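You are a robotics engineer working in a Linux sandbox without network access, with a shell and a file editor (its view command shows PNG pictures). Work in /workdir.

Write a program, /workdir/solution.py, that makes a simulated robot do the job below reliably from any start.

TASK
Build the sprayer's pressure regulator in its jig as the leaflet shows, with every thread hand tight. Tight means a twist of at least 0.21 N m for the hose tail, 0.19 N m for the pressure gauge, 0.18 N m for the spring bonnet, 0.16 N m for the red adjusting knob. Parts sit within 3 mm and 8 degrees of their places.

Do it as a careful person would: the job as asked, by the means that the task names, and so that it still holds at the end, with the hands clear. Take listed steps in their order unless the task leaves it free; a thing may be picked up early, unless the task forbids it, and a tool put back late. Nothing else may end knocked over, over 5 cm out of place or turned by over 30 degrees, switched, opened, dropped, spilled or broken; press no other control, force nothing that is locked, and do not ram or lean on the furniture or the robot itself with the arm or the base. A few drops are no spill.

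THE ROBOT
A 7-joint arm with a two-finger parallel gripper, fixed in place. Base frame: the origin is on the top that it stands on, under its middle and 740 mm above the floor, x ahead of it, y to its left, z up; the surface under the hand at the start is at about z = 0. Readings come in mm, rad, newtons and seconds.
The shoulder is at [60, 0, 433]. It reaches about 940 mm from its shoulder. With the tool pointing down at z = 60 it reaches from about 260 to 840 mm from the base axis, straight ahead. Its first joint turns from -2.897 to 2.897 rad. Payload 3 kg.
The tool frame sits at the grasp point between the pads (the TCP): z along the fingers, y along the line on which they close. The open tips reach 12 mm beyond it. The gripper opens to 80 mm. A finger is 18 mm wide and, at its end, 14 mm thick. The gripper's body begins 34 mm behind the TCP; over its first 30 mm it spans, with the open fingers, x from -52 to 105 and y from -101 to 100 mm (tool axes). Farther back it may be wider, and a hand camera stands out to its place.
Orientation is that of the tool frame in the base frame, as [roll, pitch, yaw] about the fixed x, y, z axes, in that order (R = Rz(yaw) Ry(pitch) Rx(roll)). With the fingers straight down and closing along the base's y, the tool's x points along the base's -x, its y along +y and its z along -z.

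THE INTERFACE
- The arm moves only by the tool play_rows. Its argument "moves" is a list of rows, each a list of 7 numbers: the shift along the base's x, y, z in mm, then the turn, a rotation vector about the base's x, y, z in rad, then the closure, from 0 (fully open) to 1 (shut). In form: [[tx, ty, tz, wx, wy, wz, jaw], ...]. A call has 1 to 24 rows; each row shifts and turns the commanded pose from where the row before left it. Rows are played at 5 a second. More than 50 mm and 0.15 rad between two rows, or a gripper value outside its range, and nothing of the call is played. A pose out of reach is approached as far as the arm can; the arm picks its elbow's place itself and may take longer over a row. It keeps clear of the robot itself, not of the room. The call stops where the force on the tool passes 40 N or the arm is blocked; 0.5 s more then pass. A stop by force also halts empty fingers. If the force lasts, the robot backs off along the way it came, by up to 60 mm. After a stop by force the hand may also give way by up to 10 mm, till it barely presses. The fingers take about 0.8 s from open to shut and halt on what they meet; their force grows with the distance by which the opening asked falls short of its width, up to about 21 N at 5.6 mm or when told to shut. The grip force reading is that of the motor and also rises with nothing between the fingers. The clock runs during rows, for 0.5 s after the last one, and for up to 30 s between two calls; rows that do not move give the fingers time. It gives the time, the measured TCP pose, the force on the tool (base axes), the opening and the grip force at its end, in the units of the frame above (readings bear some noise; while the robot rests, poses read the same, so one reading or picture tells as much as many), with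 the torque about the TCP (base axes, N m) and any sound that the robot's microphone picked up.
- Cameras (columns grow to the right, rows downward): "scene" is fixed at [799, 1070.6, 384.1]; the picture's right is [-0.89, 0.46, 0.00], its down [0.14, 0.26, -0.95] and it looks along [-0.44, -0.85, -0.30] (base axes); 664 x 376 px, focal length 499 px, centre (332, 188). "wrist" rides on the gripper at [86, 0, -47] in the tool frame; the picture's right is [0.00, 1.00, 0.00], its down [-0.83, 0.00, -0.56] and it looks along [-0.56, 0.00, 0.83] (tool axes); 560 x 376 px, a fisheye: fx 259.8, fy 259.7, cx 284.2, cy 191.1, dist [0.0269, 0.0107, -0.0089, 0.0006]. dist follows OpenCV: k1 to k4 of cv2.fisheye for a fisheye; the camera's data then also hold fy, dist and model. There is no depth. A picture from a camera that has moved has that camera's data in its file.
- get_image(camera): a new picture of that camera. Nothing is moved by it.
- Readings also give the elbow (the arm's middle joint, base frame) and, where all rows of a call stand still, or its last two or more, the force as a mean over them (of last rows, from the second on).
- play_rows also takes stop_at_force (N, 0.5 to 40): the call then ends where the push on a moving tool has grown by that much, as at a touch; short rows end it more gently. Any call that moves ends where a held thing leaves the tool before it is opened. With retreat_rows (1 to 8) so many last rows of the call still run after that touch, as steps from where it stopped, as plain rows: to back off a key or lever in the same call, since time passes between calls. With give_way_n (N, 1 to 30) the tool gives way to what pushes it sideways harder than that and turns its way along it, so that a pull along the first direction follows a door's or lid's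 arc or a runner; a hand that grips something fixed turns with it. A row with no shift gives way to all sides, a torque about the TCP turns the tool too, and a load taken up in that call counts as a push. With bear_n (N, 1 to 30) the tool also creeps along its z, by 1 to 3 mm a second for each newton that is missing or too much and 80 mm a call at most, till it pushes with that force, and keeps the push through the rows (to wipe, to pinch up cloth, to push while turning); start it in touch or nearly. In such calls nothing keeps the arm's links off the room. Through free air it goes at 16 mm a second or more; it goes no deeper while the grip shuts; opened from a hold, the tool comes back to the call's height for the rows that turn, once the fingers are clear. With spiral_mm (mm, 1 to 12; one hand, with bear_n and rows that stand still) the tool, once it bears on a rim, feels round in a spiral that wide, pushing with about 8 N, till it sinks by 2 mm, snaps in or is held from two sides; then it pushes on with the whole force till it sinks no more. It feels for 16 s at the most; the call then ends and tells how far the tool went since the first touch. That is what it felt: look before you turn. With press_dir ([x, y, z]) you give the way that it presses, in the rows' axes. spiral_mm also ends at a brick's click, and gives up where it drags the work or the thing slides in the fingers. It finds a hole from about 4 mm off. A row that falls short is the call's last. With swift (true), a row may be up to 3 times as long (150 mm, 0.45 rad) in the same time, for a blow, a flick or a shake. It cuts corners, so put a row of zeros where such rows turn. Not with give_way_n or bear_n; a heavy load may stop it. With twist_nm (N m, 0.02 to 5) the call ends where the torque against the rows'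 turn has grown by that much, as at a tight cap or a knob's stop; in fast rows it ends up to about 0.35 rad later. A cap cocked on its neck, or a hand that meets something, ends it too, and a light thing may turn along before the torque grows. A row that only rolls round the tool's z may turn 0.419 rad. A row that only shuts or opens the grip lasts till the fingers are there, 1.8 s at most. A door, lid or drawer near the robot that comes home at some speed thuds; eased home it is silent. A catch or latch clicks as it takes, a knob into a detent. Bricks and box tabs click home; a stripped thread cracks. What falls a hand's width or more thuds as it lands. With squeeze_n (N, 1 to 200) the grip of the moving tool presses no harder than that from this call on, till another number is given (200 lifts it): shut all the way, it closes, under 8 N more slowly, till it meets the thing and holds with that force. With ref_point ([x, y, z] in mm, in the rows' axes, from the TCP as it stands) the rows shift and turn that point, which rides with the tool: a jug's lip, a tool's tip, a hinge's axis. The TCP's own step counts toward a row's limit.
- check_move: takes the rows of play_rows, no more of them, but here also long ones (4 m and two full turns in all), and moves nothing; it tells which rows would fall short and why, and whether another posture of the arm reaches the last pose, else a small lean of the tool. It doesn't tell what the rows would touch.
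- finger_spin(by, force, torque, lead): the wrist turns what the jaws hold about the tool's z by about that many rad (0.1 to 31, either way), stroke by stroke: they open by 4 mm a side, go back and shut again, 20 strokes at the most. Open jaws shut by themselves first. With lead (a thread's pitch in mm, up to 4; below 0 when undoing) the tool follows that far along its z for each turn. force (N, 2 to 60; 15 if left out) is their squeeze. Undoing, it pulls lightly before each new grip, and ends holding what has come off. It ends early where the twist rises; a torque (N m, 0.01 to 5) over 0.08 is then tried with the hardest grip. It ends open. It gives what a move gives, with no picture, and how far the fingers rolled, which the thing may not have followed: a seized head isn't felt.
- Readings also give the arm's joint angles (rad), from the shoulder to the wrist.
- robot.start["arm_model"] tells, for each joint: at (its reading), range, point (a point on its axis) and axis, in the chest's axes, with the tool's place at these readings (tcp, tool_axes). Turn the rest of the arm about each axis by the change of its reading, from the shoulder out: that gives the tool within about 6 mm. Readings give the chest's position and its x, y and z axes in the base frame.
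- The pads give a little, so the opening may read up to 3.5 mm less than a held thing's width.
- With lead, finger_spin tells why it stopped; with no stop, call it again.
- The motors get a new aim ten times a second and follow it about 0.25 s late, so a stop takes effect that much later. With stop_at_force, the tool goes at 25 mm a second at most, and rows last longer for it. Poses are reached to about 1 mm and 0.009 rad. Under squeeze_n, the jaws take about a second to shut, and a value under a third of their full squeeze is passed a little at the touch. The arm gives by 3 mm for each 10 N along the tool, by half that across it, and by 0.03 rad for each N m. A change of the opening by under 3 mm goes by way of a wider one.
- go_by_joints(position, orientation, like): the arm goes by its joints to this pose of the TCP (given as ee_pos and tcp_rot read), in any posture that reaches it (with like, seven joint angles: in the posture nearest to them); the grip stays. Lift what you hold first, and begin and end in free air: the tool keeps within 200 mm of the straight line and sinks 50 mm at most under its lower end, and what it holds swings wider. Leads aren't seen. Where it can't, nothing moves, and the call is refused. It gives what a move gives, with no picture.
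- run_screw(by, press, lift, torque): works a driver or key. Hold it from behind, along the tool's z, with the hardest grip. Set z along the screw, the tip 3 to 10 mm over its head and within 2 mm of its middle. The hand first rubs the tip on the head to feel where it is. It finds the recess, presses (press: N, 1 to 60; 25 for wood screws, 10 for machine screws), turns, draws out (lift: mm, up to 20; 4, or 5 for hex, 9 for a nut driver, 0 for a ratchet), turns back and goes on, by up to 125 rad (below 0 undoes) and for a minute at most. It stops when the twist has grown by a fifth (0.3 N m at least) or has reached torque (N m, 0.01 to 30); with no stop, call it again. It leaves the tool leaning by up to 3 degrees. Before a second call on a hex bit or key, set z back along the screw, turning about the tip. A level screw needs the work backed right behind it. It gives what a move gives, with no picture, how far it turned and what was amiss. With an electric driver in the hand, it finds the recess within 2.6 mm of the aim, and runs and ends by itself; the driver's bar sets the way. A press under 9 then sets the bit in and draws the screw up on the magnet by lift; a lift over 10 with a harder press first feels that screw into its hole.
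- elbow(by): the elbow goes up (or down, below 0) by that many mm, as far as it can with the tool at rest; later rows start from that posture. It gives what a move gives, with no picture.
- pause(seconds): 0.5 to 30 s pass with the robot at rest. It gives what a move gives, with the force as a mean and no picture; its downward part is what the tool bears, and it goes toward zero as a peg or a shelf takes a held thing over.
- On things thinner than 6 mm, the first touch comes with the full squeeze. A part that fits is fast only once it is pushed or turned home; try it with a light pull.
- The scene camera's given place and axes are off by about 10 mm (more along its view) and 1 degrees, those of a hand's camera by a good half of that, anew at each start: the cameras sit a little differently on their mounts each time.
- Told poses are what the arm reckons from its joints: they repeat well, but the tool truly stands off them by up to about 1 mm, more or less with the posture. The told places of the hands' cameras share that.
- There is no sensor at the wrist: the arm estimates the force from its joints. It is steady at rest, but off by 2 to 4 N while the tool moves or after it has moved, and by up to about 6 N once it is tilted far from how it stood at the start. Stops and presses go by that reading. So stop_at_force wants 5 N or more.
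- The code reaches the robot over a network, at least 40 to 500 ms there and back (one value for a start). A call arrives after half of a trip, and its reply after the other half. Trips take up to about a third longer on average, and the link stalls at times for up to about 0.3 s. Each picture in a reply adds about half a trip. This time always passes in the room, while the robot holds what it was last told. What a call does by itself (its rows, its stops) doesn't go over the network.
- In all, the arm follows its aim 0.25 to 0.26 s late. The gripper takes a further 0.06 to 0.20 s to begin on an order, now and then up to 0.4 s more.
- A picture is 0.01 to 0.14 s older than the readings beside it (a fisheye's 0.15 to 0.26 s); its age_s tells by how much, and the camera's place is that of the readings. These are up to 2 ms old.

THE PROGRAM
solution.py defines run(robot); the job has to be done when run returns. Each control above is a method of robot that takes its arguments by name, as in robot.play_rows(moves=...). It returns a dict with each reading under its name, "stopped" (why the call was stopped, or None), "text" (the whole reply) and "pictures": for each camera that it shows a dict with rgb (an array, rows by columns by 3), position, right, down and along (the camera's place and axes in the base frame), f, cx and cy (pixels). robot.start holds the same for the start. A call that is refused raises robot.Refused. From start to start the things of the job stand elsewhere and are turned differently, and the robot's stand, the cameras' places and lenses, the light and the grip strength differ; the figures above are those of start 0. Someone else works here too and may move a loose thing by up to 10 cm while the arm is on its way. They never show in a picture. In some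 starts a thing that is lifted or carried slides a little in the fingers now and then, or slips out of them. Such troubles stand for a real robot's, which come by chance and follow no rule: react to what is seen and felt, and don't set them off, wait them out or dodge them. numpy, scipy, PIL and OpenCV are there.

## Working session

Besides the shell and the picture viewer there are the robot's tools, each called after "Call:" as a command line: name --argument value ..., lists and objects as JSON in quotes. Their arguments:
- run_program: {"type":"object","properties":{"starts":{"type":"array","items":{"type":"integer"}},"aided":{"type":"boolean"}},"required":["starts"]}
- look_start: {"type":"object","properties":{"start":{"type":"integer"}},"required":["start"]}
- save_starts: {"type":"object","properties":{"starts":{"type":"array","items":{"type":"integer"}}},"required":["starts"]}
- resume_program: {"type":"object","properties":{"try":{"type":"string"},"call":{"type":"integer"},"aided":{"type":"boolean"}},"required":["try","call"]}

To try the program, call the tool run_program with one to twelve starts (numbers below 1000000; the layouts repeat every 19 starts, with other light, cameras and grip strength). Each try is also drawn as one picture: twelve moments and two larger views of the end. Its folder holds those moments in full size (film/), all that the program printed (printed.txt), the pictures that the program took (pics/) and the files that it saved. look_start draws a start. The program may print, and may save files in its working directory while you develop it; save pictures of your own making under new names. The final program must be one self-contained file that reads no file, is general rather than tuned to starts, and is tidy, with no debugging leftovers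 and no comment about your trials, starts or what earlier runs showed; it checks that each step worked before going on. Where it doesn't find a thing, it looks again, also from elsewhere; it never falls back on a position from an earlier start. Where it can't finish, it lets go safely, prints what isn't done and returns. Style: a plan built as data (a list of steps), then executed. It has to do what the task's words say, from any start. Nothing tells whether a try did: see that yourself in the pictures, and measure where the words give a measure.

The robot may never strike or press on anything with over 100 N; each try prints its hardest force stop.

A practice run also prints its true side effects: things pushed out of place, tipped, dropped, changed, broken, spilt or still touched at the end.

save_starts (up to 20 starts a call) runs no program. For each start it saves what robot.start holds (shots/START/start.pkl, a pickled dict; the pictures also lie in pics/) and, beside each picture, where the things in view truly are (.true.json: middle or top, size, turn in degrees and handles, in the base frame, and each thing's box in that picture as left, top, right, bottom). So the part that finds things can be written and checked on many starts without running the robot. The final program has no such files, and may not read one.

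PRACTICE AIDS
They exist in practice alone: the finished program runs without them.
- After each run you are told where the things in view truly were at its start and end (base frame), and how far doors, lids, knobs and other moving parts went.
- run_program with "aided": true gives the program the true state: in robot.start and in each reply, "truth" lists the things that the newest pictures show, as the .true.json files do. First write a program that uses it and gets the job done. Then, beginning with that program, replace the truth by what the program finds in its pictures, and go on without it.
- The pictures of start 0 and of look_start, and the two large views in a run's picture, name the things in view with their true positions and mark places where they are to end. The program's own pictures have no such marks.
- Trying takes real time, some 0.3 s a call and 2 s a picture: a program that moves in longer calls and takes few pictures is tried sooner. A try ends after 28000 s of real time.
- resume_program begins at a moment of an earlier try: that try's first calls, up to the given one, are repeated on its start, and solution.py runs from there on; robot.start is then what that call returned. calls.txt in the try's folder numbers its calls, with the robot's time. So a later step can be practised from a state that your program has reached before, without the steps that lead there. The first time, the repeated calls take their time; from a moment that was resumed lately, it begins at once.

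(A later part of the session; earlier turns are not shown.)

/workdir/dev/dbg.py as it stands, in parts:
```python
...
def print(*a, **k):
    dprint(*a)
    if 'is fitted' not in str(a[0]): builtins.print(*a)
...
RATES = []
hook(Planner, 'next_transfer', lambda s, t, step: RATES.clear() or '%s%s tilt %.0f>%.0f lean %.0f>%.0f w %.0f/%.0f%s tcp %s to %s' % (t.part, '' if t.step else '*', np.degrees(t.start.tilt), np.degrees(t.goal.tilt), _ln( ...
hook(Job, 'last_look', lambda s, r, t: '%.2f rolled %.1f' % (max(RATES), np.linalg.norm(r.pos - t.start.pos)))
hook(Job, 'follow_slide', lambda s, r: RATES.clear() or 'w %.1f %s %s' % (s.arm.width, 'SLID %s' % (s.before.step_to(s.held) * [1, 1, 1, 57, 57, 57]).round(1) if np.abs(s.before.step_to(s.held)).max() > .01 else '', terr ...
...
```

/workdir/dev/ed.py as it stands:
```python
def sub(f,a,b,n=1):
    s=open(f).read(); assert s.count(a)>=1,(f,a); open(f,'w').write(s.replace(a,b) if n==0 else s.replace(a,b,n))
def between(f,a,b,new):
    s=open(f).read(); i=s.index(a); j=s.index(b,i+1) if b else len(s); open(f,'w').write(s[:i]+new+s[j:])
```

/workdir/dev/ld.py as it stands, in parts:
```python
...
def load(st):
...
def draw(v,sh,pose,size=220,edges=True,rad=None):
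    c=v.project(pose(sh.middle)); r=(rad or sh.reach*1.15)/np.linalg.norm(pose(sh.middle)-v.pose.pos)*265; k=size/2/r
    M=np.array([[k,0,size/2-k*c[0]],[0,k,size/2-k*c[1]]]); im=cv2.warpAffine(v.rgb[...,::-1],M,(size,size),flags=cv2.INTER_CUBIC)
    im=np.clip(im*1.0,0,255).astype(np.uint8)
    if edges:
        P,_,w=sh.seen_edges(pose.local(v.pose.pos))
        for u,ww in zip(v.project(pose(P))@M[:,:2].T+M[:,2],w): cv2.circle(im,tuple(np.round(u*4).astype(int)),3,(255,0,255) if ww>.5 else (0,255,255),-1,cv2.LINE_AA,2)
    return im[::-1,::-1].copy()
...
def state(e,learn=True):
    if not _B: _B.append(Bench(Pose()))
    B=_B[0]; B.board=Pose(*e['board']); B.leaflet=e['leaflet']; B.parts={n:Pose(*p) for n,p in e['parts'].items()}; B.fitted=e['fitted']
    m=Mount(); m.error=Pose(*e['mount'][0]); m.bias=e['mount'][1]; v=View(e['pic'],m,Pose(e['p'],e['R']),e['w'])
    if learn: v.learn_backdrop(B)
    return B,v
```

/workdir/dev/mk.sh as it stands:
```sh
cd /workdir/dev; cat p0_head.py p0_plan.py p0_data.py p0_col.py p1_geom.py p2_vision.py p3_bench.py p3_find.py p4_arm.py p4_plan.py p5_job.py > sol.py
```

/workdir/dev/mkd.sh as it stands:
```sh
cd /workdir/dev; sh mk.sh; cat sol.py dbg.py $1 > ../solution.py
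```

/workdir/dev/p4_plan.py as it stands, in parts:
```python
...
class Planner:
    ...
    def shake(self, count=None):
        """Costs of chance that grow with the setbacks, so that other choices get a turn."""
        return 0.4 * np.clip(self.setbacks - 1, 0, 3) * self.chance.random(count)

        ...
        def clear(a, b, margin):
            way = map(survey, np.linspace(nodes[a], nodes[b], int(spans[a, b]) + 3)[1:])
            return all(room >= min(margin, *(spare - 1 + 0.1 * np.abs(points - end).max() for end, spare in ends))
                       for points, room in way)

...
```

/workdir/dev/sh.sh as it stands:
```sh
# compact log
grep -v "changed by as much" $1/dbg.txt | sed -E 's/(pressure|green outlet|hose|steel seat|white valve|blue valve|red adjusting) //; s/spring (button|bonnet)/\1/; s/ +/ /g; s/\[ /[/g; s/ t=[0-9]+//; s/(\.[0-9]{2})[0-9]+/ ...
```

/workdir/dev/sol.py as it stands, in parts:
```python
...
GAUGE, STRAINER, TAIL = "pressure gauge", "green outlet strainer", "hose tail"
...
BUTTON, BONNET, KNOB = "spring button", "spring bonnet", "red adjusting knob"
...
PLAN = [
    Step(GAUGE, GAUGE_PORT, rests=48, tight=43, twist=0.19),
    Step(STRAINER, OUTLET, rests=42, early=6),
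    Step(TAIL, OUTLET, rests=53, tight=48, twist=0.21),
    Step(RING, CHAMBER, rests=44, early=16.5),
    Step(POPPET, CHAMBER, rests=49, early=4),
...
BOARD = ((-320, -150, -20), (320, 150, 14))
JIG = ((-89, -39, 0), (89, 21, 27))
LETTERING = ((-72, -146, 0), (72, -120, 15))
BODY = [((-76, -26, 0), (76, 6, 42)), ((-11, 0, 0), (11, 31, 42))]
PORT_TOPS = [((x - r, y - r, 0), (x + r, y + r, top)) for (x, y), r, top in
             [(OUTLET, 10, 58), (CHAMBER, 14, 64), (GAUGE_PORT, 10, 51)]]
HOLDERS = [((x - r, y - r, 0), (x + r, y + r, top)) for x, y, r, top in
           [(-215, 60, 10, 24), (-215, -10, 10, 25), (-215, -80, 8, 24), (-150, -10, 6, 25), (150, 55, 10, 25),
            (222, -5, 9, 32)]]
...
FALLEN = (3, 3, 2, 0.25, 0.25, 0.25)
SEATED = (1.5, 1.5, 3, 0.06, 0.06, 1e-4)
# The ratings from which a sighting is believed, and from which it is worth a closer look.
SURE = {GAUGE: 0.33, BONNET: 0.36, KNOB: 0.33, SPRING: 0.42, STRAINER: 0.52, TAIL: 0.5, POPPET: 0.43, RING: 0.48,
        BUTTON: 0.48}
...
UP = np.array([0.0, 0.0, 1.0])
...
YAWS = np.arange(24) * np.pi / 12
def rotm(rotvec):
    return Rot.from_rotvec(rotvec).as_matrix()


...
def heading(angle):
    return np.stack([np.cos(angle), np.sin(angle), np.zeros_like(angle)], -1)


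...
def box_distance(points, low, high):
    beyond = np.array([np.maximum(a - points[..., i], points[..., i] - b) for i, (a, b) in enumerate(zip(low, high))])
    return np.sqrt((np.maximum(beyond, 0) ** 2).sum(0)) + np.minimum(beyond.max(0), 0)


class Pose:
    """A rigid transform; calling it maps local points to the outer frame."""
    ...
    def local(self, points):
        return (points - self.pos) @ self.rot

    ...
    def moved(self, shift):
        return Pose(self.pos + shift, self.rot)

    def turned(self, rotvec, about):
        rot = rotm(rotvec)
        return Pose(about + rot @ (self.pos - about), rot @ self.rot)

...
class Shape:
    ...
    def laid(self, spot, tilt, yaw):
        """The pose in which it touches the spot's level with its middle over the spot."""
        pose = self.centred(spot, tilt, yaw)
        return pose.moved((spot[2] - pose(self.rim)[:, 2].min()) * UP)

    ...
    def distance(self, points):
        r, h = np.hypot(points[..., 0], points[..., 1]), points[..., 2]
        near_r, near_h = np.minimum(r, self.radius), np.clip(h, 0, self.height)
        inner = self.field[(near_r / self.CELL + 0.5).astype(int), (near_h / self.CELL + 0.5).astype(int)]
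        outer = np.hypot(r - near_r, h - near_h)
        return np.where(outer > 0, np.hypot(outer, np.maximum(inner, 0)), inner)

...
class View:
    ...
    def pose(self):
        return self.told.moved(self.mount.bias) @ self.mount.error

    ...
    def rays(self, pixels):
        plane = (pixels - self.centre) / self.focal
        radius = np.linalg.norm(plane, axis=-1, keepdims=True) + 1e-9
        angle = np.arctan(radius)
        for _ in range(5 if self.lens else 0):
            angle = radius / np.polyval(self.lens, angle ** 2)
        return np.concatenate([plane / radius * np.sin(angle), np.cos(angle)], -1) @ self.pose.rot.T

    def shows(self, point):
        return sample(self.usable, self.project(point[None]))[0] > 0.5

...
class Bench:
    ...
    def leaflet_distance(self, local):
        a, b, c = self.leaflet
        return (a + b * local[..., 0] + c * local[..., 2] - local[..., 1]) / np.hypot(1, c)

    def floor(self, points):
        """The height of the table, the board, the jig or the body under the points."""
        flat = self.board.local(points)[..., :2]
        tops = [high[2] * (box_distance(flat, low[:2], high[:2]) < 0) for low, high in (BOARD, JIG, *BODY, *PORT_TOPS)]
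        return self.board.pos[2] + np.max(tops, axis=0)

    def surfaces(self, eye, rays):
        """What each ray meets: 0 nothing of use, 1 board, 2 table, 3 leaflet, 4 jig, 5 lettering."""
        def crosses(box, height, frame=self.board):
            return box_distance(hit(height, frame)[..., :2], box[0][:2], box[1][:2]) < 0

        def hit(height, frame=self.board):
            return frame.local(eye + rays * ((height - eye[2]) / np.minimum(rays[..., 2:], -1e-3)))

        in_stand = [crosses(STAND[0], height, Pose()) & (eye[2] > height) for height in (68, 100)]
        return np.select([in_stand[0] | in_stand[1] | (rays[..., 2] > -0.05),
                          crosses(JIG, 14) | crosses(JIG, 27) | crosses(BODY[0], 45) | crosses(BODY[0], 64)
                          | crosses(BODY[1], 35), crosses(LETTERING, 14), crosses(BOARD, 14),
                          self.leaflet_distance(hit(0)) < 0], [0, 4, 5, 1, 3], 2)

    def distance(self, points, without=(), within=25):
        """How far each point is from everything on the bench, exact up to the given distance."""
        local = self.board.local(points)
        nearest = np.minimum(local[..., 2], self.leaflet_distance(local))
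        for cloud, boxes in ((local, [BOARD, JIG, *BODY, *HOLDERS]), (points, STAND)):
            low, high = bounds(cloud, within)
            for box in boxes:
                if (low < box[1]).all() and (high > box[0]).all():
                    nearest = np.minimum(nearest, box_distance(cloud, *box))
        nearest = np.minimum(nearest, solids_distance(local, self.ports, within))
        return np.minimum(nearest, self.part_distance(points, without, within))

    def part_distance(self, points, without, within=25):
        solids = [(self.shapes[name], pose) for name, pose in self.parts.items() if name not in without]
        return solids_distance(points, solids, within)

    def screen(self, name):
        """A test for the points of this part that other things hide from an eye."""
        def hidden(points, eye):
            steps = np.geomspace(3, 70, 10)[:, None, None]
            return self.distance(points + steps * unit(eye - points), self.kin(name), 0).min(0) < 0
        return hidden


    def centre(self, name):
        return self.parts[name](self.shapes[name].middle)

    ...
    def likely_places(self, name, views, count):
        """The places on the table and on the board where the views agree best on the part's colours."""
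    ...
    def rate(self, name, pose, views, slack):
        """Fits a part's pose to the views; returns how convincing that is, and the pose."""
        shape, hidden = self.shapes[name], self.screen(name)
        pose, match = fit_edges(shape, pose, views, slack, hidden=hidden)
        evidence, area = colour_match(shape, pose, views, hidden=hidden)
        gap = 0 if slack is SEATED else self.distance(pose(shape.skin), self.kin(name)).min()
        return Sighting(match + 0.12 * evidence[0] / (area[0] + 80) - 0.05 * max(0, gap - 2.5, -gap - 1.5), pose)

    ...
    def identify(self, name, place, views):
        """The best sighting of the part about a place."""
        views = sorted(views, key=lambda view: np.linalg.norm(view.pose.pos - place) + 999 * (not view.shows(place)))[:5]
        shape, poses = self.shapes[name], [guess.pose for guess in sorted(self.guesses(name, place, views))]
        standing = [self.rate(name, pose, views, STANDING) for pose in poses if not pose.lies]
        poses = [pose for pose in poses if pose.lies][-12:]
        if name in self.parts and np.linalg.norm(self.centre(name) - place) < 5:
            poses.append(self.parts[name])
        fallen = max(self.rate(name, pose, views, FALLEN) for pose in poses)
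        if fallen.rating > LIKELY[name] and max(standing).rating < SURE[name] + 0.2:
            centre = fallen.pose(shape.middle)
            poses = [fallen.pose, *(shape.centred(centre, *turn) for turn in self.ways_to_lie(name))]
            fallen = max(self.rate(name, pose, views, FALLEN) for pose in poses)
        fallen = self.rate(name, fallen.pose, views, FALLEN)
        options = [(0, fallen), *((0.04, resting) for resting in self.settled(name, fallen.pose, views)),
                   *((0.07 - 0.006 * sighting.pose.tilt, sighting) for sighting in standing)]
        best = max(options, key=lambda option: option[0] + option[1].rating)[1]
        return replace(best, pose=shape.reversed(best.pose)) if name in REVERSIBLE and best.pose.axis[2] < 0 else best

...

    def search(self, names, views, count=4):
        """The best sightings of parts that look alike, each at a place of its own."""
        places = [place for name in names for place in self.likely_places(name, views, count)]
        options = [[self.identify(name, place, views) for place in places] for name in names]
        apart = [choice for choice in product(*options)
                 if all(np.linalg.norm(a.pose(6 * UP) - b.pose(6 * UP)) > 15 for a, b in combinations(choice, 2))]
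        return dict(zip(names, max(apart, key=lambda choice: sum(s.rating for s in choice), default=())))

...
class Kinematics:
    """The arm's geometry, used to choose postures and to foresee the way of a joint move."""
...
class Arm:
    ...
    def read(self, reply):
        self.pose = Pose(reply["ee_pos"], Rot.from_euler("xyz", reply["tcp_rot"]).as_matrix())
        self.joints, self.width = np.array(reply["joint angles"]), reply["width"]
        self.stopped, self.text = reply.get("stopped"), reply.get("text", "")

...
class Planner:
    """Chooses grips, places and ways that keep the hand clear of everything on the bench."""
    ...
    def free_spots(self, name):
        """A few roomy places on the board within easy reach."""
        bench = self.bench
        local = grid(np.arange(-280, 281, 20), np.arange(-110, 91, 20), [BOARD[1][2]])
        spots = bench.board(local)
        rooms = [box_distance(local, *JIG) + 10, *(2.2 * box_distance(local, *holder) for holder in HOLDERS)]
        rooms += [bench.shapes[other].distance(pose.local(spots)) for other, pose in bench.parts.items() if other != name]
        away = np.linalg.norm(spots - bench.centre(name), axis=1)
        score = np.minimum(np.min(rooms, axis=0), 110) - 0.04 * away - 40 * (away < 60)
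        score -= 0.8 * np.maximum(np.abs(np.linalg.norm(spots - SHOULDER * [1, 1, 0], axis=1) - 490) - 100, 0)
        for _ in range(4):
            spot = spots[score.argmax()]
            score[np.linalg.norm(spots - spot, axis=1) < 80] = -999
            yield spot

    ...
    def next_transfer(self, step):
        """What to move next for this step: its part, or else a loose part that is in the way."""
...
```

View /tmp/a.png

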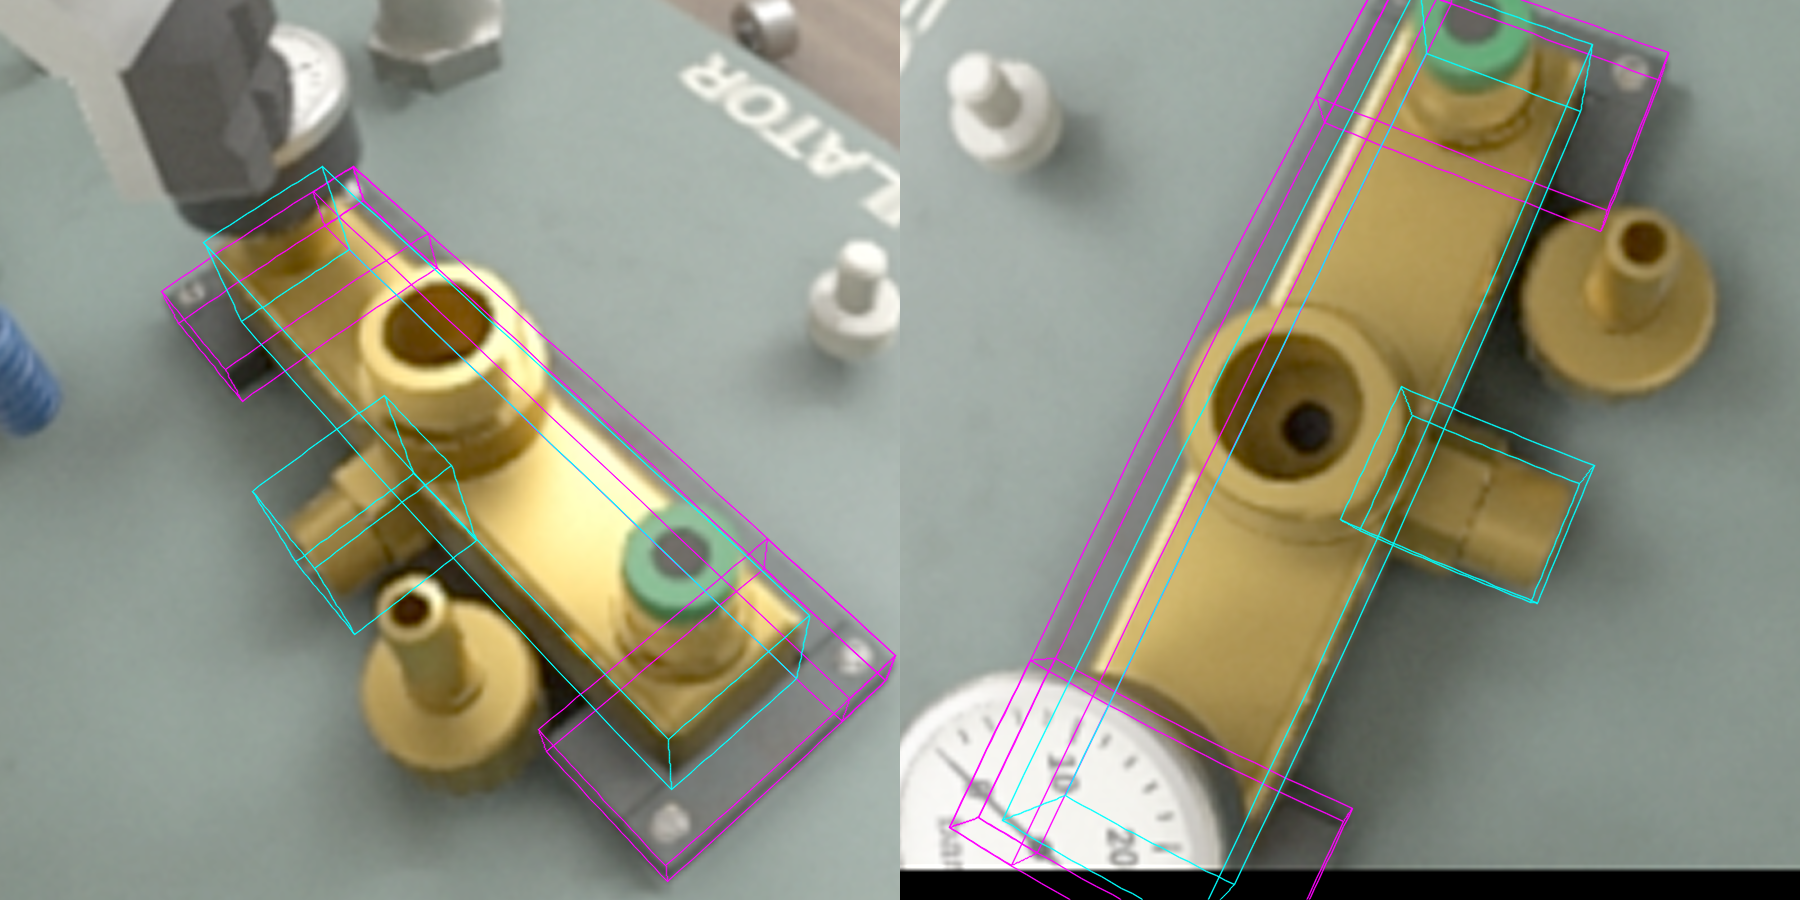

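```bash
cd /workdir/dev; cat > e.py <<'E'
from ed import *
sub('p0_data.py','JIG = ((-89, -39, 0), (89, 21, 27))','JIG = [((-88, -38, 0), (88, -25, 26)), ((-88, -38, 0), (-56, 18, 27)), ((56, -38, 0), (88, 18, 27))]')
sub('p0_data.py','BODY = [((-76, -26, 0), (76, 6, 42)), ((-11, 0, 0), (11, 31, 42))]','BODY = [((-75, -25, 0), (75, 5, 42)), ((-10, 0, 0), (10, 30, 40))]')
sub('p0_data.py','SEATED = (1.5, 1.5, 3, 0.06, 0.06, 1e-4)\n','SEATED = (1.5, 1.5, 3, 0.06, 0.06, 1e-4)\nASKEW = (3, 3, 3, 0.1, 0.1, 1e-4)\n')
sub('p3_bench.py','''        tops = [high[2] * (box_distance(flat, low[:2], high[:2]) < 0) for low, high in (BOARD, JIG, *BODY, *PORT_TOPS)]
''','''        tops = [high[2] * (box_distance(flat, low[:2], high[:2]) < 0) for low, high in (BOARD, *JIG, *BODY, *PORT_TOPS)]
''')
sub('p3_bench.py','''        return np.select([in_stand[0] | in_stand[1] | (rays[..., 2] > -0.05),
                          crosses(JIG, 14) | crosses(JIG, 27) | crosses(BODY[0], 45) | crosses(BODY[0], 64)
                          | crosses(BODY[1], 35), crosses(LETTERING, 14), crosses(BOARD, 14),
                          self.leaflet_distance(hit(0)) < 0], [0, 4, 5, 1, 3], 2)
''','''        in_jig = [crosses(box, height, margin=3) for box in (*JIG, *BODY, *PORT_TOPS)
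                  for height in (box[1][2] - 13, box[1][2])]
        return np.select([np.any(in_stand, 0) | (rays[..., 2] > -0.05), np.any(in_jig, 0), crosses(LETTERING, 14),
                          crosses(BOARD, 14), self.leaflet_distance(hit(0, self.board)) < 0], [0, 4, 5, 1, 3], 2)
''')
sub('p3_bench.py','''        def crosses(box, height, frame=self.board):
            return box_distance(hit(height, frame)[..., :2], box[0][:2], box[1][:2]) < 0

        def hit(height, frame=self.board):
''','''        def crosses(box, height, frame=self.board, margin=0):
            (x, y, _), (low, high) = np.moveaxis(hit(height, frame), -1, 0), box
            return (x > low[0] - margin) & (x < high[0] + margin) & (y > low[1] - margin) & (y < high[1] + margin)

        @lru_cache(maxsize=None)
        def hit(height, frame):
''')
sub('p3_bench.py','[BOARD, JIG, *BODY, *HOLDERS]','[BOARD, *JIG, *BODY, *HOLDERS]')
sub('p3_bench.py','''        return hidden

''','''        return hidden
''')
sub('p4_plan.py','''        rooms = [box_distance(local, *JIG) + 10, *(2.2 * box_distance(local, *holder) for holder in HOLDERS)]
        rooms += [bench.shapes[other].distance(pose.local(spots)) for other, pose in bench.parts.items() if other != name]
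''','''        rooms = [bench.part_distance(spots, [name], 110), *(box_distance(local, *box) + 10 for box in JIG + BODY),
                 *(2.2 * box_distance(local, *holder) for holder in HOLDERS)]
''')
sub('p3_find.py','gap = 0 if slack is SEATED else','gap = 0 if slack in (SEATED, ASKEW) else')
sub('p3_find.py','''        views = sorted(views, key=lambda view: np.linalg.norm(view.pose.pos - place) + 999 * (not view.shows(place)))[:5]
''','''        views = sorted(views, key=lambda view: (not view.shows(place), np.linalg.norm(view.pose.pos - place)))[:5]
''')
sub('p3_find.py','''                   *((0.07 - 0.006 * sighting.pose.tilt, sighting) for sighting in standing)]
''','''                   *((0.07 - 0.006 * sighting.pose.tilt, sighting) for sighting in standing),
                   *((0, sighting) for sighting in self.askew(name, place, views))]
''')
sub('p3_find.py','''    def search(self, names''','''    def askew(self, name, place, views):
        """Yields sightings of the part as it may have come down on its own seat, if the place is near that."""
        seat = self.seat(next(step for step in PLAN if step.part == name))
        if np.linalg.norm((place - seat)[:2]) < 22:
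            for tilt, yaw in [(0, 0), *product((0.15, 0.35), YAWS[::2])]:
                yield self.rate(name, self.shapes[name].laid(seat, 0, 0).moved(5 * UP).turned(tilt * heading(yaw), seat), views, ASKEW)

    def search(self, names''')
sub('p3_find.py','self.shapes[name].laid(seat, 0, 0).moved(5 * UP).turned(tilt * heading(yaw), seat)','Pose(seat + 5 * UP, rotm(tilt * heading(yaw)))')
sub('p3_find.py','''        seat = self.seat(next(step for step in PLAN if step.part == name))
''','''        seat = next(self.board([*step.port, step.rests]) for step in PLAN if step.part == name)
''')
E
python e.py; sh mk.sh; grep -n "JIG" sol.py; cat > t22.py <<'E'
from ld import *
import pickle
S=pickle.load(open('../shots/0/start.pkl','rb')); K=Kinematics(S)
ims=[]
for f,name,pl in (('/tmp/014_start74.pkl',TAIL,None),('/tmp/014_start63.pkl',BONNET,None)):
    L,=pickle.load(open(f,'rb'))
    V=[state(e)[1] for e in L[:3]]; B,_=state(L[0]); place=B.centre(name); print(B.board.local(place))
    t=time.time(); s=B.identify(name,place,V); print(name,s.rating,B.board.local(s.pose.pos),np.degrees(s.pose.tilt),time.time()-t)
    V2=[state(e)[1] for e in L[3:6]]; B,_=state(L[0])
    for p in B.likely_places(name,V2,6):
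        s2=B.identify(name,p,V2); s3=B.identify(name,s2.pose(B.shapes[name].middle),V); print('   ',B.board.local(p),'%.2f'%s2.rating,B.board.local(s2.pose.pos),round(np.degrees(s2.pose.tilt)),'close %.2f'%s3.rating,B.board.local(s3.pose.pos),round(np.degrees(s3.pose.tilt)))
        s=max(s,s3)
    ims+=[draw(v,B.shapes[name],s.pose,300) for v in V]
    B.parts[name]=s.pose; P=Planner(B,K); step=next(x for x in PLAN if x.part==name)
    t=P.next_transfer(step); print('plan',t.part,t.step,t.grip.width,t.grip.tool.pos,B.board.local(t.goal.pos))
cv2.imwrite('/tmp/a.png',np.vstack([np.hstack(ims[:3]),np.hstack(ims[3:])]))
E
python t22.py
```

```text
105:JIG = [((-88, -38, 0), (88, -25, 26)), ((-88, -38, 0), (-56, 18, 27)), ((56, -38, 0), (88, 18, 27))]
690:        tops = [high[2] * (box_distance(flat, low[:2], high[:2]) < 0) for low, high in (BOARD, *JIG, *BODY, *PORT_TOPS)]
704:        in_jig = [crosses(box, height, margin=3) for box in (*JIG, *BODY, *PORT_TOPS)
713:        for cloud, boxes in ((local, [BOARD, *JIG, *BODY, *HOLDERS]), (points, STAND)):
1150:        rooms = [bench.part_distance(spots, [name], 110), *(box_distance(local, *box) + 10 for box in JIG + BODY),
[-62.4   -9.85  82.  ]
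hose tail 0.16014229523377077 [-62.47  -6.77  53.09] 22.29900655645342 1.8759925365447998
    [-39.   24.   40.4] 0.81 [-39.61  25.27  13.99] 0 close 0.80 [-39.74  25.45  13.93] 0
    [ 21.  219.   26.4] -0.56 [ 18.16 196.82  47.99] 180 close -0.07 [ 20.42 171.66  -0.01] 0
    [165.  228.   26.4] -1.00 [166.32 205.57  48.01] 180 close -0.11 [184.87 167.19  15.28] 90
    [123.  216.   26.4] -0.58 [123.67 192.45  48.  ] 180 close -0.07 [135.   160.44  20.59] 109
    [-66.  150.   26.4] -0.07 [-65.44 164.05  -0.  ] 0 close 0.02 [-108.49  157.94   26.38] 94
    [-225.   147.    26.4] -0.07 [-232.49  162.15   14.  ] 0 close -0.08 [-210.03  162.72   14.  ] 0
plan hose tail Step(part='hose tail', port=(-62, -10), rests=53, early=0, into='', tight=48, twist=0.21) 12 [ 0.  0. 42.] [-62. -10.  53.]
[ -0.26 -10.11  97.  ]
spring bonnet 0.5790254640904579 [ 0.21 -9.59 58.93] 18.404918582269104 3.1337852478027344
    [-27.   18.   50.3] 0.23 [-10.62  15.1   41.95] 0 close 0.18 [-5.98 11.04 63.93] 0
    [ 39.  207.   36.3] -0.12 [ 37.94 174.88  65.98] 180 close 0.03 [ 58.57 168.09  13.97] 0
    [ 45.  -96.   50.3] -0.04 [ 55.07 -84.57  33.96] 95 close -0.06 [  30.22 -138.4    80.02] 180
    [387.  -87.   36.3] 0.02 [391.36 -72.14  65.99] 180 close 0.04 [391.33 -42.51  -0.  ] 0
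    [276.  -96.   50.3] 0.03 [305.68 -97.45  80.01] 180 close 0.06 [334.81 -97.02  65.98] 180
    [273.  117.   50.3] 0.03 [276.41 138.52  33.95] 95 close -0.03 [238.16 114.57  32.99] 90
plan spring bonnet None 29 [ 0.  0. 52.] [100.  90.  14.]
```

```bash
cd /workdir/dev; cat > lint.py <<'E'
import ast,re,collections
src=open('sol.py').read(); t=ast.parse(src)
words=collections.Counter()
for n in ast.walk(t):
    if isinstance(n,ast.Name) and isinstance(n.ctx,ast.Load): words[n.id]+=1
    if isinstance(n,ast.Attribute) and isinstance(n.ctx,ast.Load): words[n.attr]+=1
for n in ast.walk(t):
    if isinstance(n,(ast.FunctionDef,ast.ClassDef)) and not words[n.name] and not n.name.startswith('__'): print('unused def',n.name,n.lineno)
    if isinstance(n,(ast.Import,ast.ImportFrom)):
        for a in n.names:
            if not words[a.asname or a.name]: print('unused import',a.name)
    if isinstance(n,ast.Name) and isinstance(n.ctx,ast.Store) and not words[n.id] and n.id!='_': print('unused name',n.id,n.lineno)
    if isinstance(n,ast.Attribute) and isinstance(n.ctx,ast.Store) and not words[n.attr]: print('unused attr',n.attr,n.lineno)
    if isinstance(n,ast.FunctionDef):
        loads={m.id for m in ast.walk(n) if isinstance(m,ast.Name) and isinstance(m.ctx,ast.Load)}
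        for m in ast.walk(n):
            if isinstance(m,ast.Name) and isinstance(m.ctx,ast.Store) and m.id not in loads and m.id!='_': print('unused local',m.id,m.lineno)
        for a in n.args.args:
            if a.arg not in loads and a.arg!='self': print('unused arg',a.arg,n.lineno)
L=src.split('\n')
for i,l in enumerate(L):
    if len(l)>120: print(i+1,len(l),l)
    if l!=l.rstrip(): print('trailing',i+1)
    if l.startswith('    ') and L[i-1]=='' and L[i-2]=='': print('two blanks',i+1)
    if re.match(r'(def|class|@|# ---)',l) and not(L[i-1]=='' and (L[i-2]=='' or L[i-2].startswith('# ---'))) and not L[i-1].startswith('@'): print('blank',i+1,l)
    if l and L[i-1]==L[i-2]==L[i-3]=='' and i>3: print('three',i+1)
E
python lint.py
```

```text
unused def run 1585
blank 154 # ---------------------------------------------------------------- geometry
898 121                 pull = 4 * (np.clip(joints, self.low + 0.3, self.high - 0.3) - joints) - joints * [0, 0, 2, 0, 0.5, 0, 0]
1136 122             options.append((cost + self.shake() + first.min() + last.min(), grip, first - first.min(), last - last.min()))
```

```bash
cd /workdir/dev; cat > e.py <<'E'
from ed import *
sub('p4_arm.py','''                pull = 4 * (np.clip(joints, self.low + 0.3, self.high - 0.3) - joints) - joints * [0, 0, 2, 0, 0.5, 0, 0]
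''','''                inward = np.clip(joints, self.low + 0.3, self.high - 0.3) - joints
                pull = 4 * inward - joints * [0, 0, 2, 0, 0.5, 0, 0]
''')
sub('p4_plan.py','''            options.append((cost + self.shake() + first.min() + last.min(), grip, first - first.min(), last - last.min()))
''','''            cost += self.shake() + first.min() + last.min()
            options.append((cost, grip, first - first.min(), last - last.min()))
''')
s=open('p1_geom.py').read(); open('p1_geom.py','w').write('\n'+s)
sub('dbg.py',"lambda s, r, t: '%.2f rolled %.1f' % (max(RATES), np.linalg.norm(r.pos - t.start.pos)))","lambda s, r, t: '%.2f rolled %.1f%s' % (max(RATES), np.linalg.norm(r.pos - t.start.pos), RATES.clear() or ''))")
E
python e.py; sh mkd.sh; python lint.py; cat par.sh; cat t5.py | head -30; (time sh par.sh t5.py) 2>&1 | tail -40
```

```text
unused def run 1588
sh mk.sh; export OMP_NUM_THREADS=1 OPENBLAS_NUM_THREADS=1; python $1 0 > f1.txt 2>&1 & python $1 1 > f2.txt 2>&1; wait; cat f1.txt f2.txt
from ld import *
GT=pickle.load(open('gt.pkl','rb'))
for st in list(FILES)[int(sys.argv[1])::2]:
    B,V=load(st); W=[v for v in V if v.tag=='survey']; t0=time.time()
    for v in W: v.learn_backdrop(B)
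    line=[]; N=list(OUTLINES)
    for g in [[n] for n in N[:7]]+[N[7:]]:
      for n,s in B.search(g,W,3).items():
        c=np.array(W[-1].T[n]['centre']); g=Pose(*GT[st,n]); B.parts[n]=p=s.pose
        e=np.linalg.norm(B.centre(n)-c); a=np.degrees(angle_between(p.axis,g.axis))
        line.append('%s %.2f%s'%(n.split()[-1][:3],s.rating,'' if e<3.5 and a<8 else ' !%.0fmm,%.0fdeg'%(e,a)))
    print(st,' | '.join(line),'%.0fs'%(time.time()-t0),flush=True)
19 bon 0.67 | gau 0.67 | kno 0.79 | tai 0.87 | spr 1.01 | str 0.96 | pop 0.80 | rin 0.64 | but 0.96 40s
29 bon 0.69 | gau 0.59 | kno 0.86 | tai 0.81 | spr 1.05 | str 0.97 | pop 0.77 | rin 0.69 | but 0.90 40s
35 bon 0.66 | gau 0.57 | kno 0.74 | tai 0.96 | spr 1.01 | str 0.97 | pop 0.92 | rin 0.57 | but 0.89 40s
40 bon 0.68 | gau 0.67 | kno 0.89 | tai 0.99 | spr 1.02 | str 0.86 | pop 0.79 | rin 0.66 | but 0.68 44s
42 bon 0.68 | gau 0.78 | kno 0.86 | tai 0.95 | spr 1.01 | str 0.93 | pop 0.93 | rin 0.54 | but 0.93 40s
45 bon 0.68 | gau 0.56 | kno 0.57 | tai 0.92 | spr 0.95 | str 0.88 | pop 0.76 | rin 0.74 | but 0.95 42s
47 bon 0.71 | gau 0.63 | kno 0.89 | tai 0.93 | spr 0.94 | str 0.87 | pop 0.99 | rin 0.71 | but 0.73 52s
50 bon 0.60 | gau 0.63 | kno 0.77 | tai 0.87 | spr 1.02 | str 0.89 | pop 0.89 | rin 0.63 | but 0.72 45s
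53 bon 0.57 | gau 0.76 | kno 0.85 | tai 0.89 | spr 0.97 | str 0.94 | pop 0.85 | rin 0.72 | but 0.60 48s
20 bon 0.66 | gau 0.57 | kno 0.85 | tai 0.73 | spr 0.93 | str 0.92 | pop 0.70 | rin 0.59 | but 0.96 43s
32 bon 0.68 | gau 0.64 | kno 0.77 | tai 0.88 | spr 0.80 | str 0.75 | pop 0.71 | rin 0.52 !3mm,20deg | but 0.72 42s
36 bon 0.70 | gau 0.77 | kno 0.91 | tai 0.86 | spr 1.01 | str 0.94 | pop 0.90 | rin 0.42 !8mm,90deg | but 0.75 !3mm,13deg 45s
41 bon 0.68 | gau 0.54 | kno 0.87 | tai 0.96 | spr 1.08 | str 0.84 | pop 0.80 | rin 0.64 | but 0.92 45s
44 bon 0.74 | gau 0.73 | kno 0.69 | tai 0.94 | spr 0.98 | str 0.82 | pop 0.95 | rin 0.62 | but 0.79 44s
46 bon 0.71 | gau 0.61 | kno 0.75 | tai 0.82 | spr 0.95 | str 0.90 | pop 0.78 | rin 0.69 | but 0.60 49s
49 bon 0.69 | gau 0.48 | kno 0.84 | tai 0.95 | spr 0.84 | str 0.99 | pop 0.79 | rin 0.67 | but 0.59 47s
52 bon 0.64 | gau 0.66 | kno 0.74 | tai 0.93 | spr 0.96 | str 0.96 | pop 0.85 | rin 0.62 | but 0.87 47s
56 bon 0.67 | gau 0.63 | kno 0.80 | tai 0.69 | spr 1.02 | str 0.96 | pop 0.89 | rin 0.59 | but 0.87 42s

real	6m46.368s
user	13m8.590s
sys	0m1.507s
```

Call:
run_program --starts '[93,77,86,89,78,79,82,112]'

```text
start 93: the program ran to its end; ended at 1423 s after 470 calls; force stops 0; side effects: none; picture: runs/015_start93/film.png
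truly, at the start (base frame, mm): steel seat ring middle [384.0, 292.0, 10.0], turned 32.0 degrees; white valve poppet middle [507.0, 310.0, 29.0], turned -109.0 degrees; blue valve spring middle [528.0, 119.0, 29.0], turned 172.0 degrees; spring button middle [625.0, 525.0, 8.0], turned -127.0 degrees; green outlet strainer middle [746.0, 402.0, 26.0], turned 97.0 degrees; hose tail middle [601.0, 68.0, 38.0], turned 87.0 degrees; pressure gauge middle [461.0, 143.0, 34.0], turned 74.0 degrees; spring bonnet middle [402.0, 201.0, 47.0], turned 5.0 degrees; red adjusting knob middle [293.0, 71.0, 33.0], turned -56.0 degrees
truly, at the end (base frame, mm): hose tail middle [588.0, 277.0, 72.0], turned 154.0 degrees; pressure gauge middle [501.0, 189.0, 63.0], turned 104.0 degrees; spring bonnet middle [544.0, 233.0, 85.0], turned 29.0 degrees; red adjusting knob middle [544.0, 233.0, 124.0], turned 160.0 degrees; regulator body middle [552.0, 225.0, 39.0], turned -135.0 degrees; regulator board middle [552.0, 226.0, 16.0], turned -135.0 degrees; regulator leaflet middle [759.0, 34.0, 133.0], turned -135.0 degrees
END fitted 9 real 1266 cpu 112 sim 1423 pics 99

start 77: the program ran to its end; ended at 1249 s after 501 calls; force stops 0; side effects: none; picture: runs/015_start77/film.png
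truly, at the start (base frame, mm): steel seat ring middle [30.0, 404.0, 20.0], turned -116.0 degrees; white valve poppet middle [295.0, 233.0, 15.0], turned -113.0 degrees; blue valve spring middle [203.0, 579.0, 29.0], turned -32.0 degrees; spring button middle [213.0, 516.0, 22.0], turned -151.0 degrees; green outlet strainer middle [325.0, 382.0, 26.0], turned -114.0 degrees; hose tail middle [214.0, 109.0, 13.0], turned -122.0 degrees; pressure gauge middle [171.0, 324.0, 34.0], turned -151.0 degrees; spring bonnet middle [259.0, 625.0, 47.0], turned -68.0 degrees; red adjusting knob middle [430.0, 651.0, 33.0], turned -165.0 degrees; regulator body middle [261.0, 446.0, 39.0], turned 45.0 degrees; regulator board middle [262.0, 446.0, 16.0], turned 45.0 degrees
truly, at the end (base frame, mm): hose tail middle [225.0, 394.0, 72.0], turned 14.0 degrees; pressure gauge middle [312.0, 482.0, 63.0], turned -85.0 degrees; spring bonnet middle [268.0, 438.0, 85.0], turned -99.0 degrees; red adjusting knob middle [268.0, 438.0, 124.0], turned -116.0 degrees; regulator body middle [260.0, 446.0, 39.0], turned 45.0 degrees; regulator board middle [262.0, 446.0, 16.0], turned 45.0 degrees; regulator leaflet middle [60.0, 632.0, 133.0], turned 43.0 degrees
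END fitted 9 real 1129 cpu 114 sim 1249 pics 99

start 86: the program ran to its end; ended at 1665 s after 669 calls; force stops 0; side effects: none; picture: runs/015_start86/film.png
truly, at the start (base frame, mm): steel seat ring middle [307.0, 171.0, 20.0], turned -103.0 degrees; white valve poppet middle [392.0, 134.0, 29.0], turned -171.0 degrees; blue valve spring middle [274.0, 388.0, 29.0], turned -91.0 degrees; spring button middle [283.0, 218.0, 22.0], turned -81.0 degrees; green outlet strainer middle [358.0, 399.0, 26.0], turned 140.0 degrees; hose tail middle [300.0, 454.0, 24.0], turned -180.0 degrees; pressure gauge middle [643.0, 182.0, 34.0], turned -166.0 degrees; spring bonnet middle [613.0, 410.0, 47.0], turned -10.0 degrees; red adjusting knob middle [513.0, 207.0, 33.0], turned -14.0 degrees; regulator body middle [400.0, 281.0, 39.0], turned 0.0 degrees; regulator board middle [400.0, 280.0, 16.0], turned 0.0 degrees; regulator leaflet middle [400.0, 560.0, 133.0], turned 0.0 degrees
truly, at the end (base frame, mm): hose tail middle [338.0, 269.0, 72.0], turned -144.0 degrees; pressure gauge middle [462.0, 270.0, 63.0], turned -129.0 degrees; spring bonnet middle [400.0, 270.0, 85.0], turned -21.0 degrees; red adjusting knob middle [400.0, 270.0, 124.0], turned -11.0 degrees; regulator body middle [400.0, 281.0, 39.0], turned 0.0 degrees; regulator board middle [400.0, 280.0, 16.0], turned 0.0 degrees; regulator leaflet middle [400.0, 560.0, 133.0], turned 0.0 degrees
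Trying again, as the hose tail slipped out of the fingers.
Trying again, as the spring bonnet slipped out of the fingers.
Trying again, as the red adjusting knob slipped out of the fingers.
END fitted 9 real 1409 cpu 175 sim 1665 pics 140

start 89: the program ran to its end; ended at 1402 s after 545 calls; force stops 0; side effects: none; picture: runs/015_start89/film.png
truly, at the start (base frame, mm): steel seat ring middle [352.0, 437.0, 10.0], turned 0.0 degrees; white valve poppet middle [394.0, 446.0, 9.0], turned 1.0 degrees; blue valve spring middle [420.0, 110.0, 15.0], turned 19.0 degrees; spring button middle [457.0, 421.0, 22.0], turned -88.0 degrees; green outlet strainer middle [426.0, 161.0, 26.0], turned 123.0 degrees; hose tail middle [551.0, 411.0, 38.0], turned 178.0 degrees; pressure gauge middle [272.0, 340.0, 34.0], turned -142.0 degrees; spring bonnet middle [735.0, 200.0, 47.0], turned 165.0 degrees; red adjusting knob middle [493.0, 377.0, 33.0], turned 13.0 degrees; regulator body middle [450.0, 281.0, 39.0], turned 0.0 degrees; regulator board middle [450.0, 280.0, 16.0], turned 0.0 degrees
truly, at the end (base frame, mm): hose tail middle [388.0, 270.0, 72.0], turned 135.0 degrees; pressure gauge middle [512.0, 270.0, 63.0], turned -84.0 degrees; spring bonnet middle [450.0, 270.0, 85.0], turned -163.0 degrees; red adjusting knob middle [450.0, 270.0, 124.0], turned 4.0 degrees; regulator body middle [450.0, 281.0, 39.0], turned 0.0 degrees; regulator board middle [450.0, 280.0, 16.0], turned 0.0 degrees; regulator leaflet middle [450.0, 560.0, 133.0], turned 0.0 degrees
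END fitted 9 real 1197 cpu 132 sim 1401 pics 107

start 78: the program ran to its end; ended at 1170 s after 481 calls; force stops 0; side effects: none; picture: runs/015_start78/film.png
truly, at the start (base frame, mm): steel seat ring middle [247.0, 498.0, 20.0], turned -70.0 degrees; white valve poppet middle [274.0, 439.0, 15.0], turned 176.0 degrees; blue valve spring middle [277.0, 583.0, 29.0], turned 87.0 degrees; spring button middle [124.0, 314.0, 22.0], turned -102.0 degrees; green outlet strainer middle [202.0, 393.0, 26.0], turned -144.0 degrees; hose tail middle [153.0, 647.0, 38.0], turned -7.0 degrees; pressure gauge middle [283.0, 730.0, 34.0], turned -50.0 degrees; spring bonnet middle [346.0, 683.0, 47.0], turned 169.0 degrees; red adjusting knob middle [253.0, 800.0, 33.0], turned -107.0 degrees; regulator body middle [155.0, 552.0, 39.0], turned 45.0 degrees; regulator board middle [156.0, 552.0, 16.0], turned 45.0 degrees
truly, at the end (base frame, mm): hose tail middle [119.0, 500.0, 72.0], turned 146.0 degrees; pressure gauge middle [206.0, 588.0, 63.0], turned 25.0 degrees; spring bonnet middle [163.0, 544.0, 85.0], turned -118.0 degrees; red adjusting knob middle [163.0, 544.0, 124.0], turned -94.0 degrees; regulator body middle [155.0, 552.0, 39.0], turned 45.0 degrees; regulator board middle [156.0, 552.0, 16.0], turned 45.0 degrees; regulator leaflet middle [-101.0, 679.0, 133.0], turned 46.0 degrees
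END fitted 9 real 1128 cpu 123 sim 1170 pics 105

start 79: the program ran to its end; ended at 1466 s after 633 calls; force stops 0; side effects: none; picture: runs/015_start79/film.png
truly, at the start (base frame, mm): steel seat ring middle [368.0, 44.0, 20.0], turned 174.0 degrees; white valve poppet middle [627.0, 103.0, 29.0], turned 75.0 degrees; blue valve spring middle [725.0, 203.0, 29.0], turned 7.0 degrees; spring button middle [561.0, 116.0, 22.0], turned 55.0 degrees; green outlet strainer middle [370.0, 197.0, 26.0], turned 146.0 degrees; hose tail middle [612.0, 407.0, 38.0], turned 174.0 degrees; pressure gauge middle [361.0, 271.0, 20.0], turned 164.0 degrees; spring bonnet middle [427.0, 223.0, 47.0], turned -103.0 degrees; red adjusting knob middle [481.0, 41.0, 33.0], turned 124.0 degrees; regulator leaflet middle [652.0, -70.0, 133.0], turned -134.0 degrees
truly, at the end (base frame, mm): hose tail middle [517.0, 206.0, 72.0], turned -177.0 degrees; pressure gauge middle [430.0, 118.0, 63.0], turned -172.0 degrees; spring bonnet middle [473.0, 162.0, 85.0], turned -84.0 degrees; red adjusting knob middle [473.0, 162.0, 124.0], turned -54.0 degrees; regulator body middle [481.0, 154.0, 39.0], turned -135.0 degrees; regulator board middle [481.0, 155.0, 16.0], turned -135.0 degrees; regulator leaflet middle [652.0, -70.0, 133.0], turned -134.0 degrees
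Trying again, as the pressure gauge slipped out of the fingers.
Trying again, as the steel seat ring is no longer where it was.
Trying again, as the red adjusting knob slipped out of the fingers.
END fitted 9 real 1289 cpu 154 sim 1466 pics 135

start 82: the program ran to its end; ended at 1402 s after 555 calls; force stops 0; side effects: none; picture: runs/015_start82/film.png
truly, at the start (base frame, mm): steel seat ring middle [611.0, 228.0, 20.0], turned 144.0 degrees; white valve poppet middle [703.0, 375.0, 29.0], turned 166.0 degrees; blue valve spring middle [410.0, 301.0, 29.0], turned 30.0 degrees; spring button middle [567.0, 524.0, 22.0], turned -94.0 degrees; green outlet strainer middle [511.0, 561.0, 12.0], turned -25.0 degrees; hose tail middle [395.0, 221.0, 38.0], turned 157.0 degrees; pressure gauge middle [610.0, 391.0, 34.0], turned -59.0 degrees; spring bonnet middle [530.0, 154.0, 47.0], turned -11.0 degrees; red adjusting knob middle [358.0, 342.0, 33.0], turned -132.0 degrees; regulator body middle [482.0, 296.0, 39.0], turned -135.0 degrees; regulator board middle [481.0, 297.0, 16.0], turned -135.0 degrees; regulator leaflet middle [707.0, 124.0, 133.0], turned -136.0 degrees
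truly, at the end (base frame, mm): hose tail middle [518.0, 347.0, 72.0], turned -54.0 degrees; pressure gauge middle [430.0, 259.0, 63.0], turned -5.0 degrees; spring bonnet middle [474.0, 303.0, 85.0], turned 39.0 degrees; red adjusting knob middle [474.0, 303.0, 124.0], turned -139.0 degrees; regulator body middle [482.0, 295.0, 39.0], turned -135.0 degrees; regulator board middle [481.0, 297.0, 16.0], turned -135.0 degrees; regulator leaflet middle [707.0, 124.0, 133.0], turned -136.0 degrees
Trying again, as the blue valve spring slipped out of the fingers.
Trying again, as the spring bonnet slipped out of the fingers.
END fitted 9 real 1197 cpu 117 sim 1401 pics 115

start 112: the program ran to its end; ended at 1570 s after 511 calls; force stops 0; side effects: none; picture: runs/015_start112/film.png
truly, at the start (base frame, mm): steel seat ring middle [384.0, 292.0, 10.0], turned 32.0 degrees; white valve poppet middle [507.0, 310.0, 29.0], turned -109.0 degrees; blue valve spring middle [528.0, 119.0, 29.0], turned 172.0 degrees; spring button middle [625.0, 525.0, 8.0], turned -127.0 degrees; green outlet strainer middle [746.0, 402.0, 26.0], turned 97.0 degrees; hose tail middle [601.0, 68.0, 38.0], turned 87.0 degrees; pressure gauge middle [461.0, 143.0, 34.0], turned 74.0 degrees; spring bonnet middle [402.0, 201.0, 47.0], turned 5.0 degrees; red adjusting knob middle [293.0, 71.0, 33.0], turned -56.0 degrees; regulator leaflet middle [759.0, 34.0, 133.0], turned -135.0 degrees; regulator body middle [552.0, 225.0, 39.0], turned -135.0 degrees
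truly, at the end (base frame, mm): hose tail middle [588.0, 277.0, 72.0], turned 170.0 degrees; pressure gauge middle [501.0, 189.0, 63.0], turned 103.0 degrees; spring bonnet middle [544.0, 233.0, 85.0], turned 29.0 degrees; red adjusting knob middle [544.0, 233.0, 124.0], turned -154.0 degrees; regulator body middle [552.0, 225.0, 39.0], turned -135.0 degrees; regulator board middle [552.0, 226.0, 16.0], turned -135.0 degrees; regulator leaflet middle [759.0, 34.0, 133.0], turned -135.0 degrees
Trying again, as the hose tail did not get tight.
END fitted 9 real 1363 cpu 117 sim 1570 pics 102
```

```bash
cd /workdir/runs; sh ../dev/sh.sh 015_start112 | sed -n 1,60p; grep -h finger_spin 015_*/dbg.txt | sed -E 's/.* w [0-9.]+ //; s/[0-9.]+/N/g' | sort | uniq -c
```

```text
#33 v11 measure_board 0.56 [552.14 226.14 0.86]
#33 v11 survey done
 bonnet at [123.9 -87.8 47. ] tilt 0
 gauge at [122.7 -5.1 33.4] tilt 0
 knob at [293.4 -73. 32.5] tilt 0
 tail at [76.8 147.2 38. ] tilt 0
 spring at [92.5 58.9 28.6] tilt 0
 strainer at [-261.9 12.8 25.5] tilt 0
 poppet at [-28. -91. 29.] tilt 0
 ring at [71.2 -165.2 9.7] tilt 90
 button at [-262.8 -159. 7.2] tilt 45 [305s]
#42 v14 identify gauge 0.68 at [122.7 -4.6 33.4] tilt 0
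#42 v14 plan gauge tilt 0>0 lean 0>0 w 42/54 tcp [0. 0. 32.] to [62. -10. 48.]
#46 v15 last_look 0.72 rolled 0.0
#56 v16 hand w 41.0 at [61.8 -10.1 112.2] tilt 0
#60 v16 insert foot [61.8 -9.6 48.4]
#72 v19 inspect gauge 0.58 True (want 48) at [61.7 -10. 67.8] tilt 0
 #80 finger_spin [501.3, 189.1, 76.9] F [0.1, 0.4, -1.0] w 62.7 fingers rolled: 19.72 | strokes: 7
 #81 finger_spin [501.6, 188.7, 75.0] F [0.5, 0.0, -0.4] w 61.9 fingers rolled: 4.99 | strokes: 4 | stopped: the twist at the wrist rose to the torque asked for
#93 v22 inspect gauge 0.58 True (want 43) at [62.2 -9.4 62.6] tilt 0
The gauge is fitted.
#102 v25 identify strainer 0.95 at [-261.9 12.7 25.7] tilt 0
#102 v25 plan strainer tilt 0>0 lean -4>-4 w 18/30 tcp [0. 0. 26.] to [-62. -10. 48.]
#105 v26 last_look 0.85 rolled 0.0
#115 v27 hand w 16.7 at [-62.1 -10. 104.2] tilt 0
#116 v27 insert foot [-61.8 -9.9 45.2]
#128 v30 inspect strainer 0.82 True (want 42) at [-61.9 -10.2 53.5] tilt 0
The strainer is fitted.
#137 v33 identify tail 0.82 at [76.9 147.4 38. ] tilt 0
#137 v33 plan tail tilt 0>0 lean 0>0 w 31/43 tcp [0. 0. 18.] to [-62. -10. 53.]
#141 v34 last_look 0.71 rolled 0.0
#148 v35 hand w 29.6 at [-62.2 -10.1 122.1] tilt 0
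#150 v35 insert foot [-61.6 -10.1 53.4]
#162 v38 inspect tail 0.60 True (want 53) at [-61.9 -10. 77.2] tilt 0
 #169 finger_spin [589.2, 275.8, 69.2] F [0.4, 0.3, -0.4] w 46.0 fingers rolled: 19.54 | strokes: 7
 #170 finger_spin [589.3, 276.6, 69.6] F [0.2, 0.5, -0.5] w 46.7 fingers rolled: 8.32 | strokes: 7
 #171 finger_spin [589.2, 278.6, 70.8] F [-0.8, 0.0, -0.4] w 45.6 fingers rolled: 8.16 | strokes: 7
 #172 finger_spin [588.2, 276.6, 71.0] F [-0.2, 1.3, -1.4] w 45.6 fingers rolled: 4.06 | strokes: 10
 #173 finger_spin [588.2, 276.6, 71.0] F [-0.2, 0.1, -1.1] w 30.8 fingers rolled: 0.03 | strokes: 5 | stopped: the arm has no room for the strokes
Trying again, as the tail did not get tight.
#186 v41 inspect tail 0.55 True (want 53) at [-62.5 -10.1 72.3] tilt 0
 #191 finger_spin [590.1, 277.9, 69.6] F [0.2, 0.2, -0.3] w 46.7 fingers rolled: 7.94 | strokes: 7
 #192 finger_spin [590.1, 277.7, 69.4] F [0.9, 0.6, -0.6] w 46.7 fingers rolled: 0.01 | strokes: 2 | stopped: the twist at the wrist rose to the torque asked for
#204 v44 inspect tail 0.59 True (want 48) at [-62.1 -9.4 72. ] tilt 0
The tail is fitted.
#214 v47 identify ring 0.48 at [71.7 -166.8 11.2] tilt 73
#214 v47 identify button 0.41 at [70.3 -162.9 8.3] tilt 56
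#214 v47 plan ring* tilt 73>17 lean -20>35 w 20/32 tcp [-3. 0. 16.] to [222. 90. 17.]
#217 v48 last_look 0.62 rolled 0.0
 #241 go_by_joints [454.0, 10.0, 96.6] F [-0.2, 0.6, -0.9] w 80.2 POSTURE off 0.26
#243 v51 identify ring 0.77 at [223.1 90.8 19.8] tilt 0
#243 v51 identify button 0.64 at [223.4 92.2 21.8] tilt 29
#243 v51 plan ring tilt 0>0 lean 0>0 w 20/32 tcp [0. 0. 18.] to [0. -10. 60.]
#246 v52 last_look 0.67 rolled 0.0
#260 v53 hand w 18.6 at [-0. -10. 111.3] tilt 0
#261 v53 insert foot [-0.2 -9.8 57.9]
#274 v56 inspect ring 0.39 True (want 44) at [-0.1 -10.3 49.9] tilt 2 [10s]
The ring is fitted.
#284 v59 identify poppet 0.94 at [-28. -91.1 29. ] tilt 0
#284 v59 plan poppet tilt 0>0 lean 0>0 w 10/22 tcp [0. 0. 30.] to [-0. -10. 49.]
     44 fingers rolled: N | strokes: N
      1 fingers rolled: N | strokes: N | stopped: the arm has no room for the strokes
     32 fingers rolled: N | strokes: N | stopped: the twist at the wrist rose to the torque asked for
```

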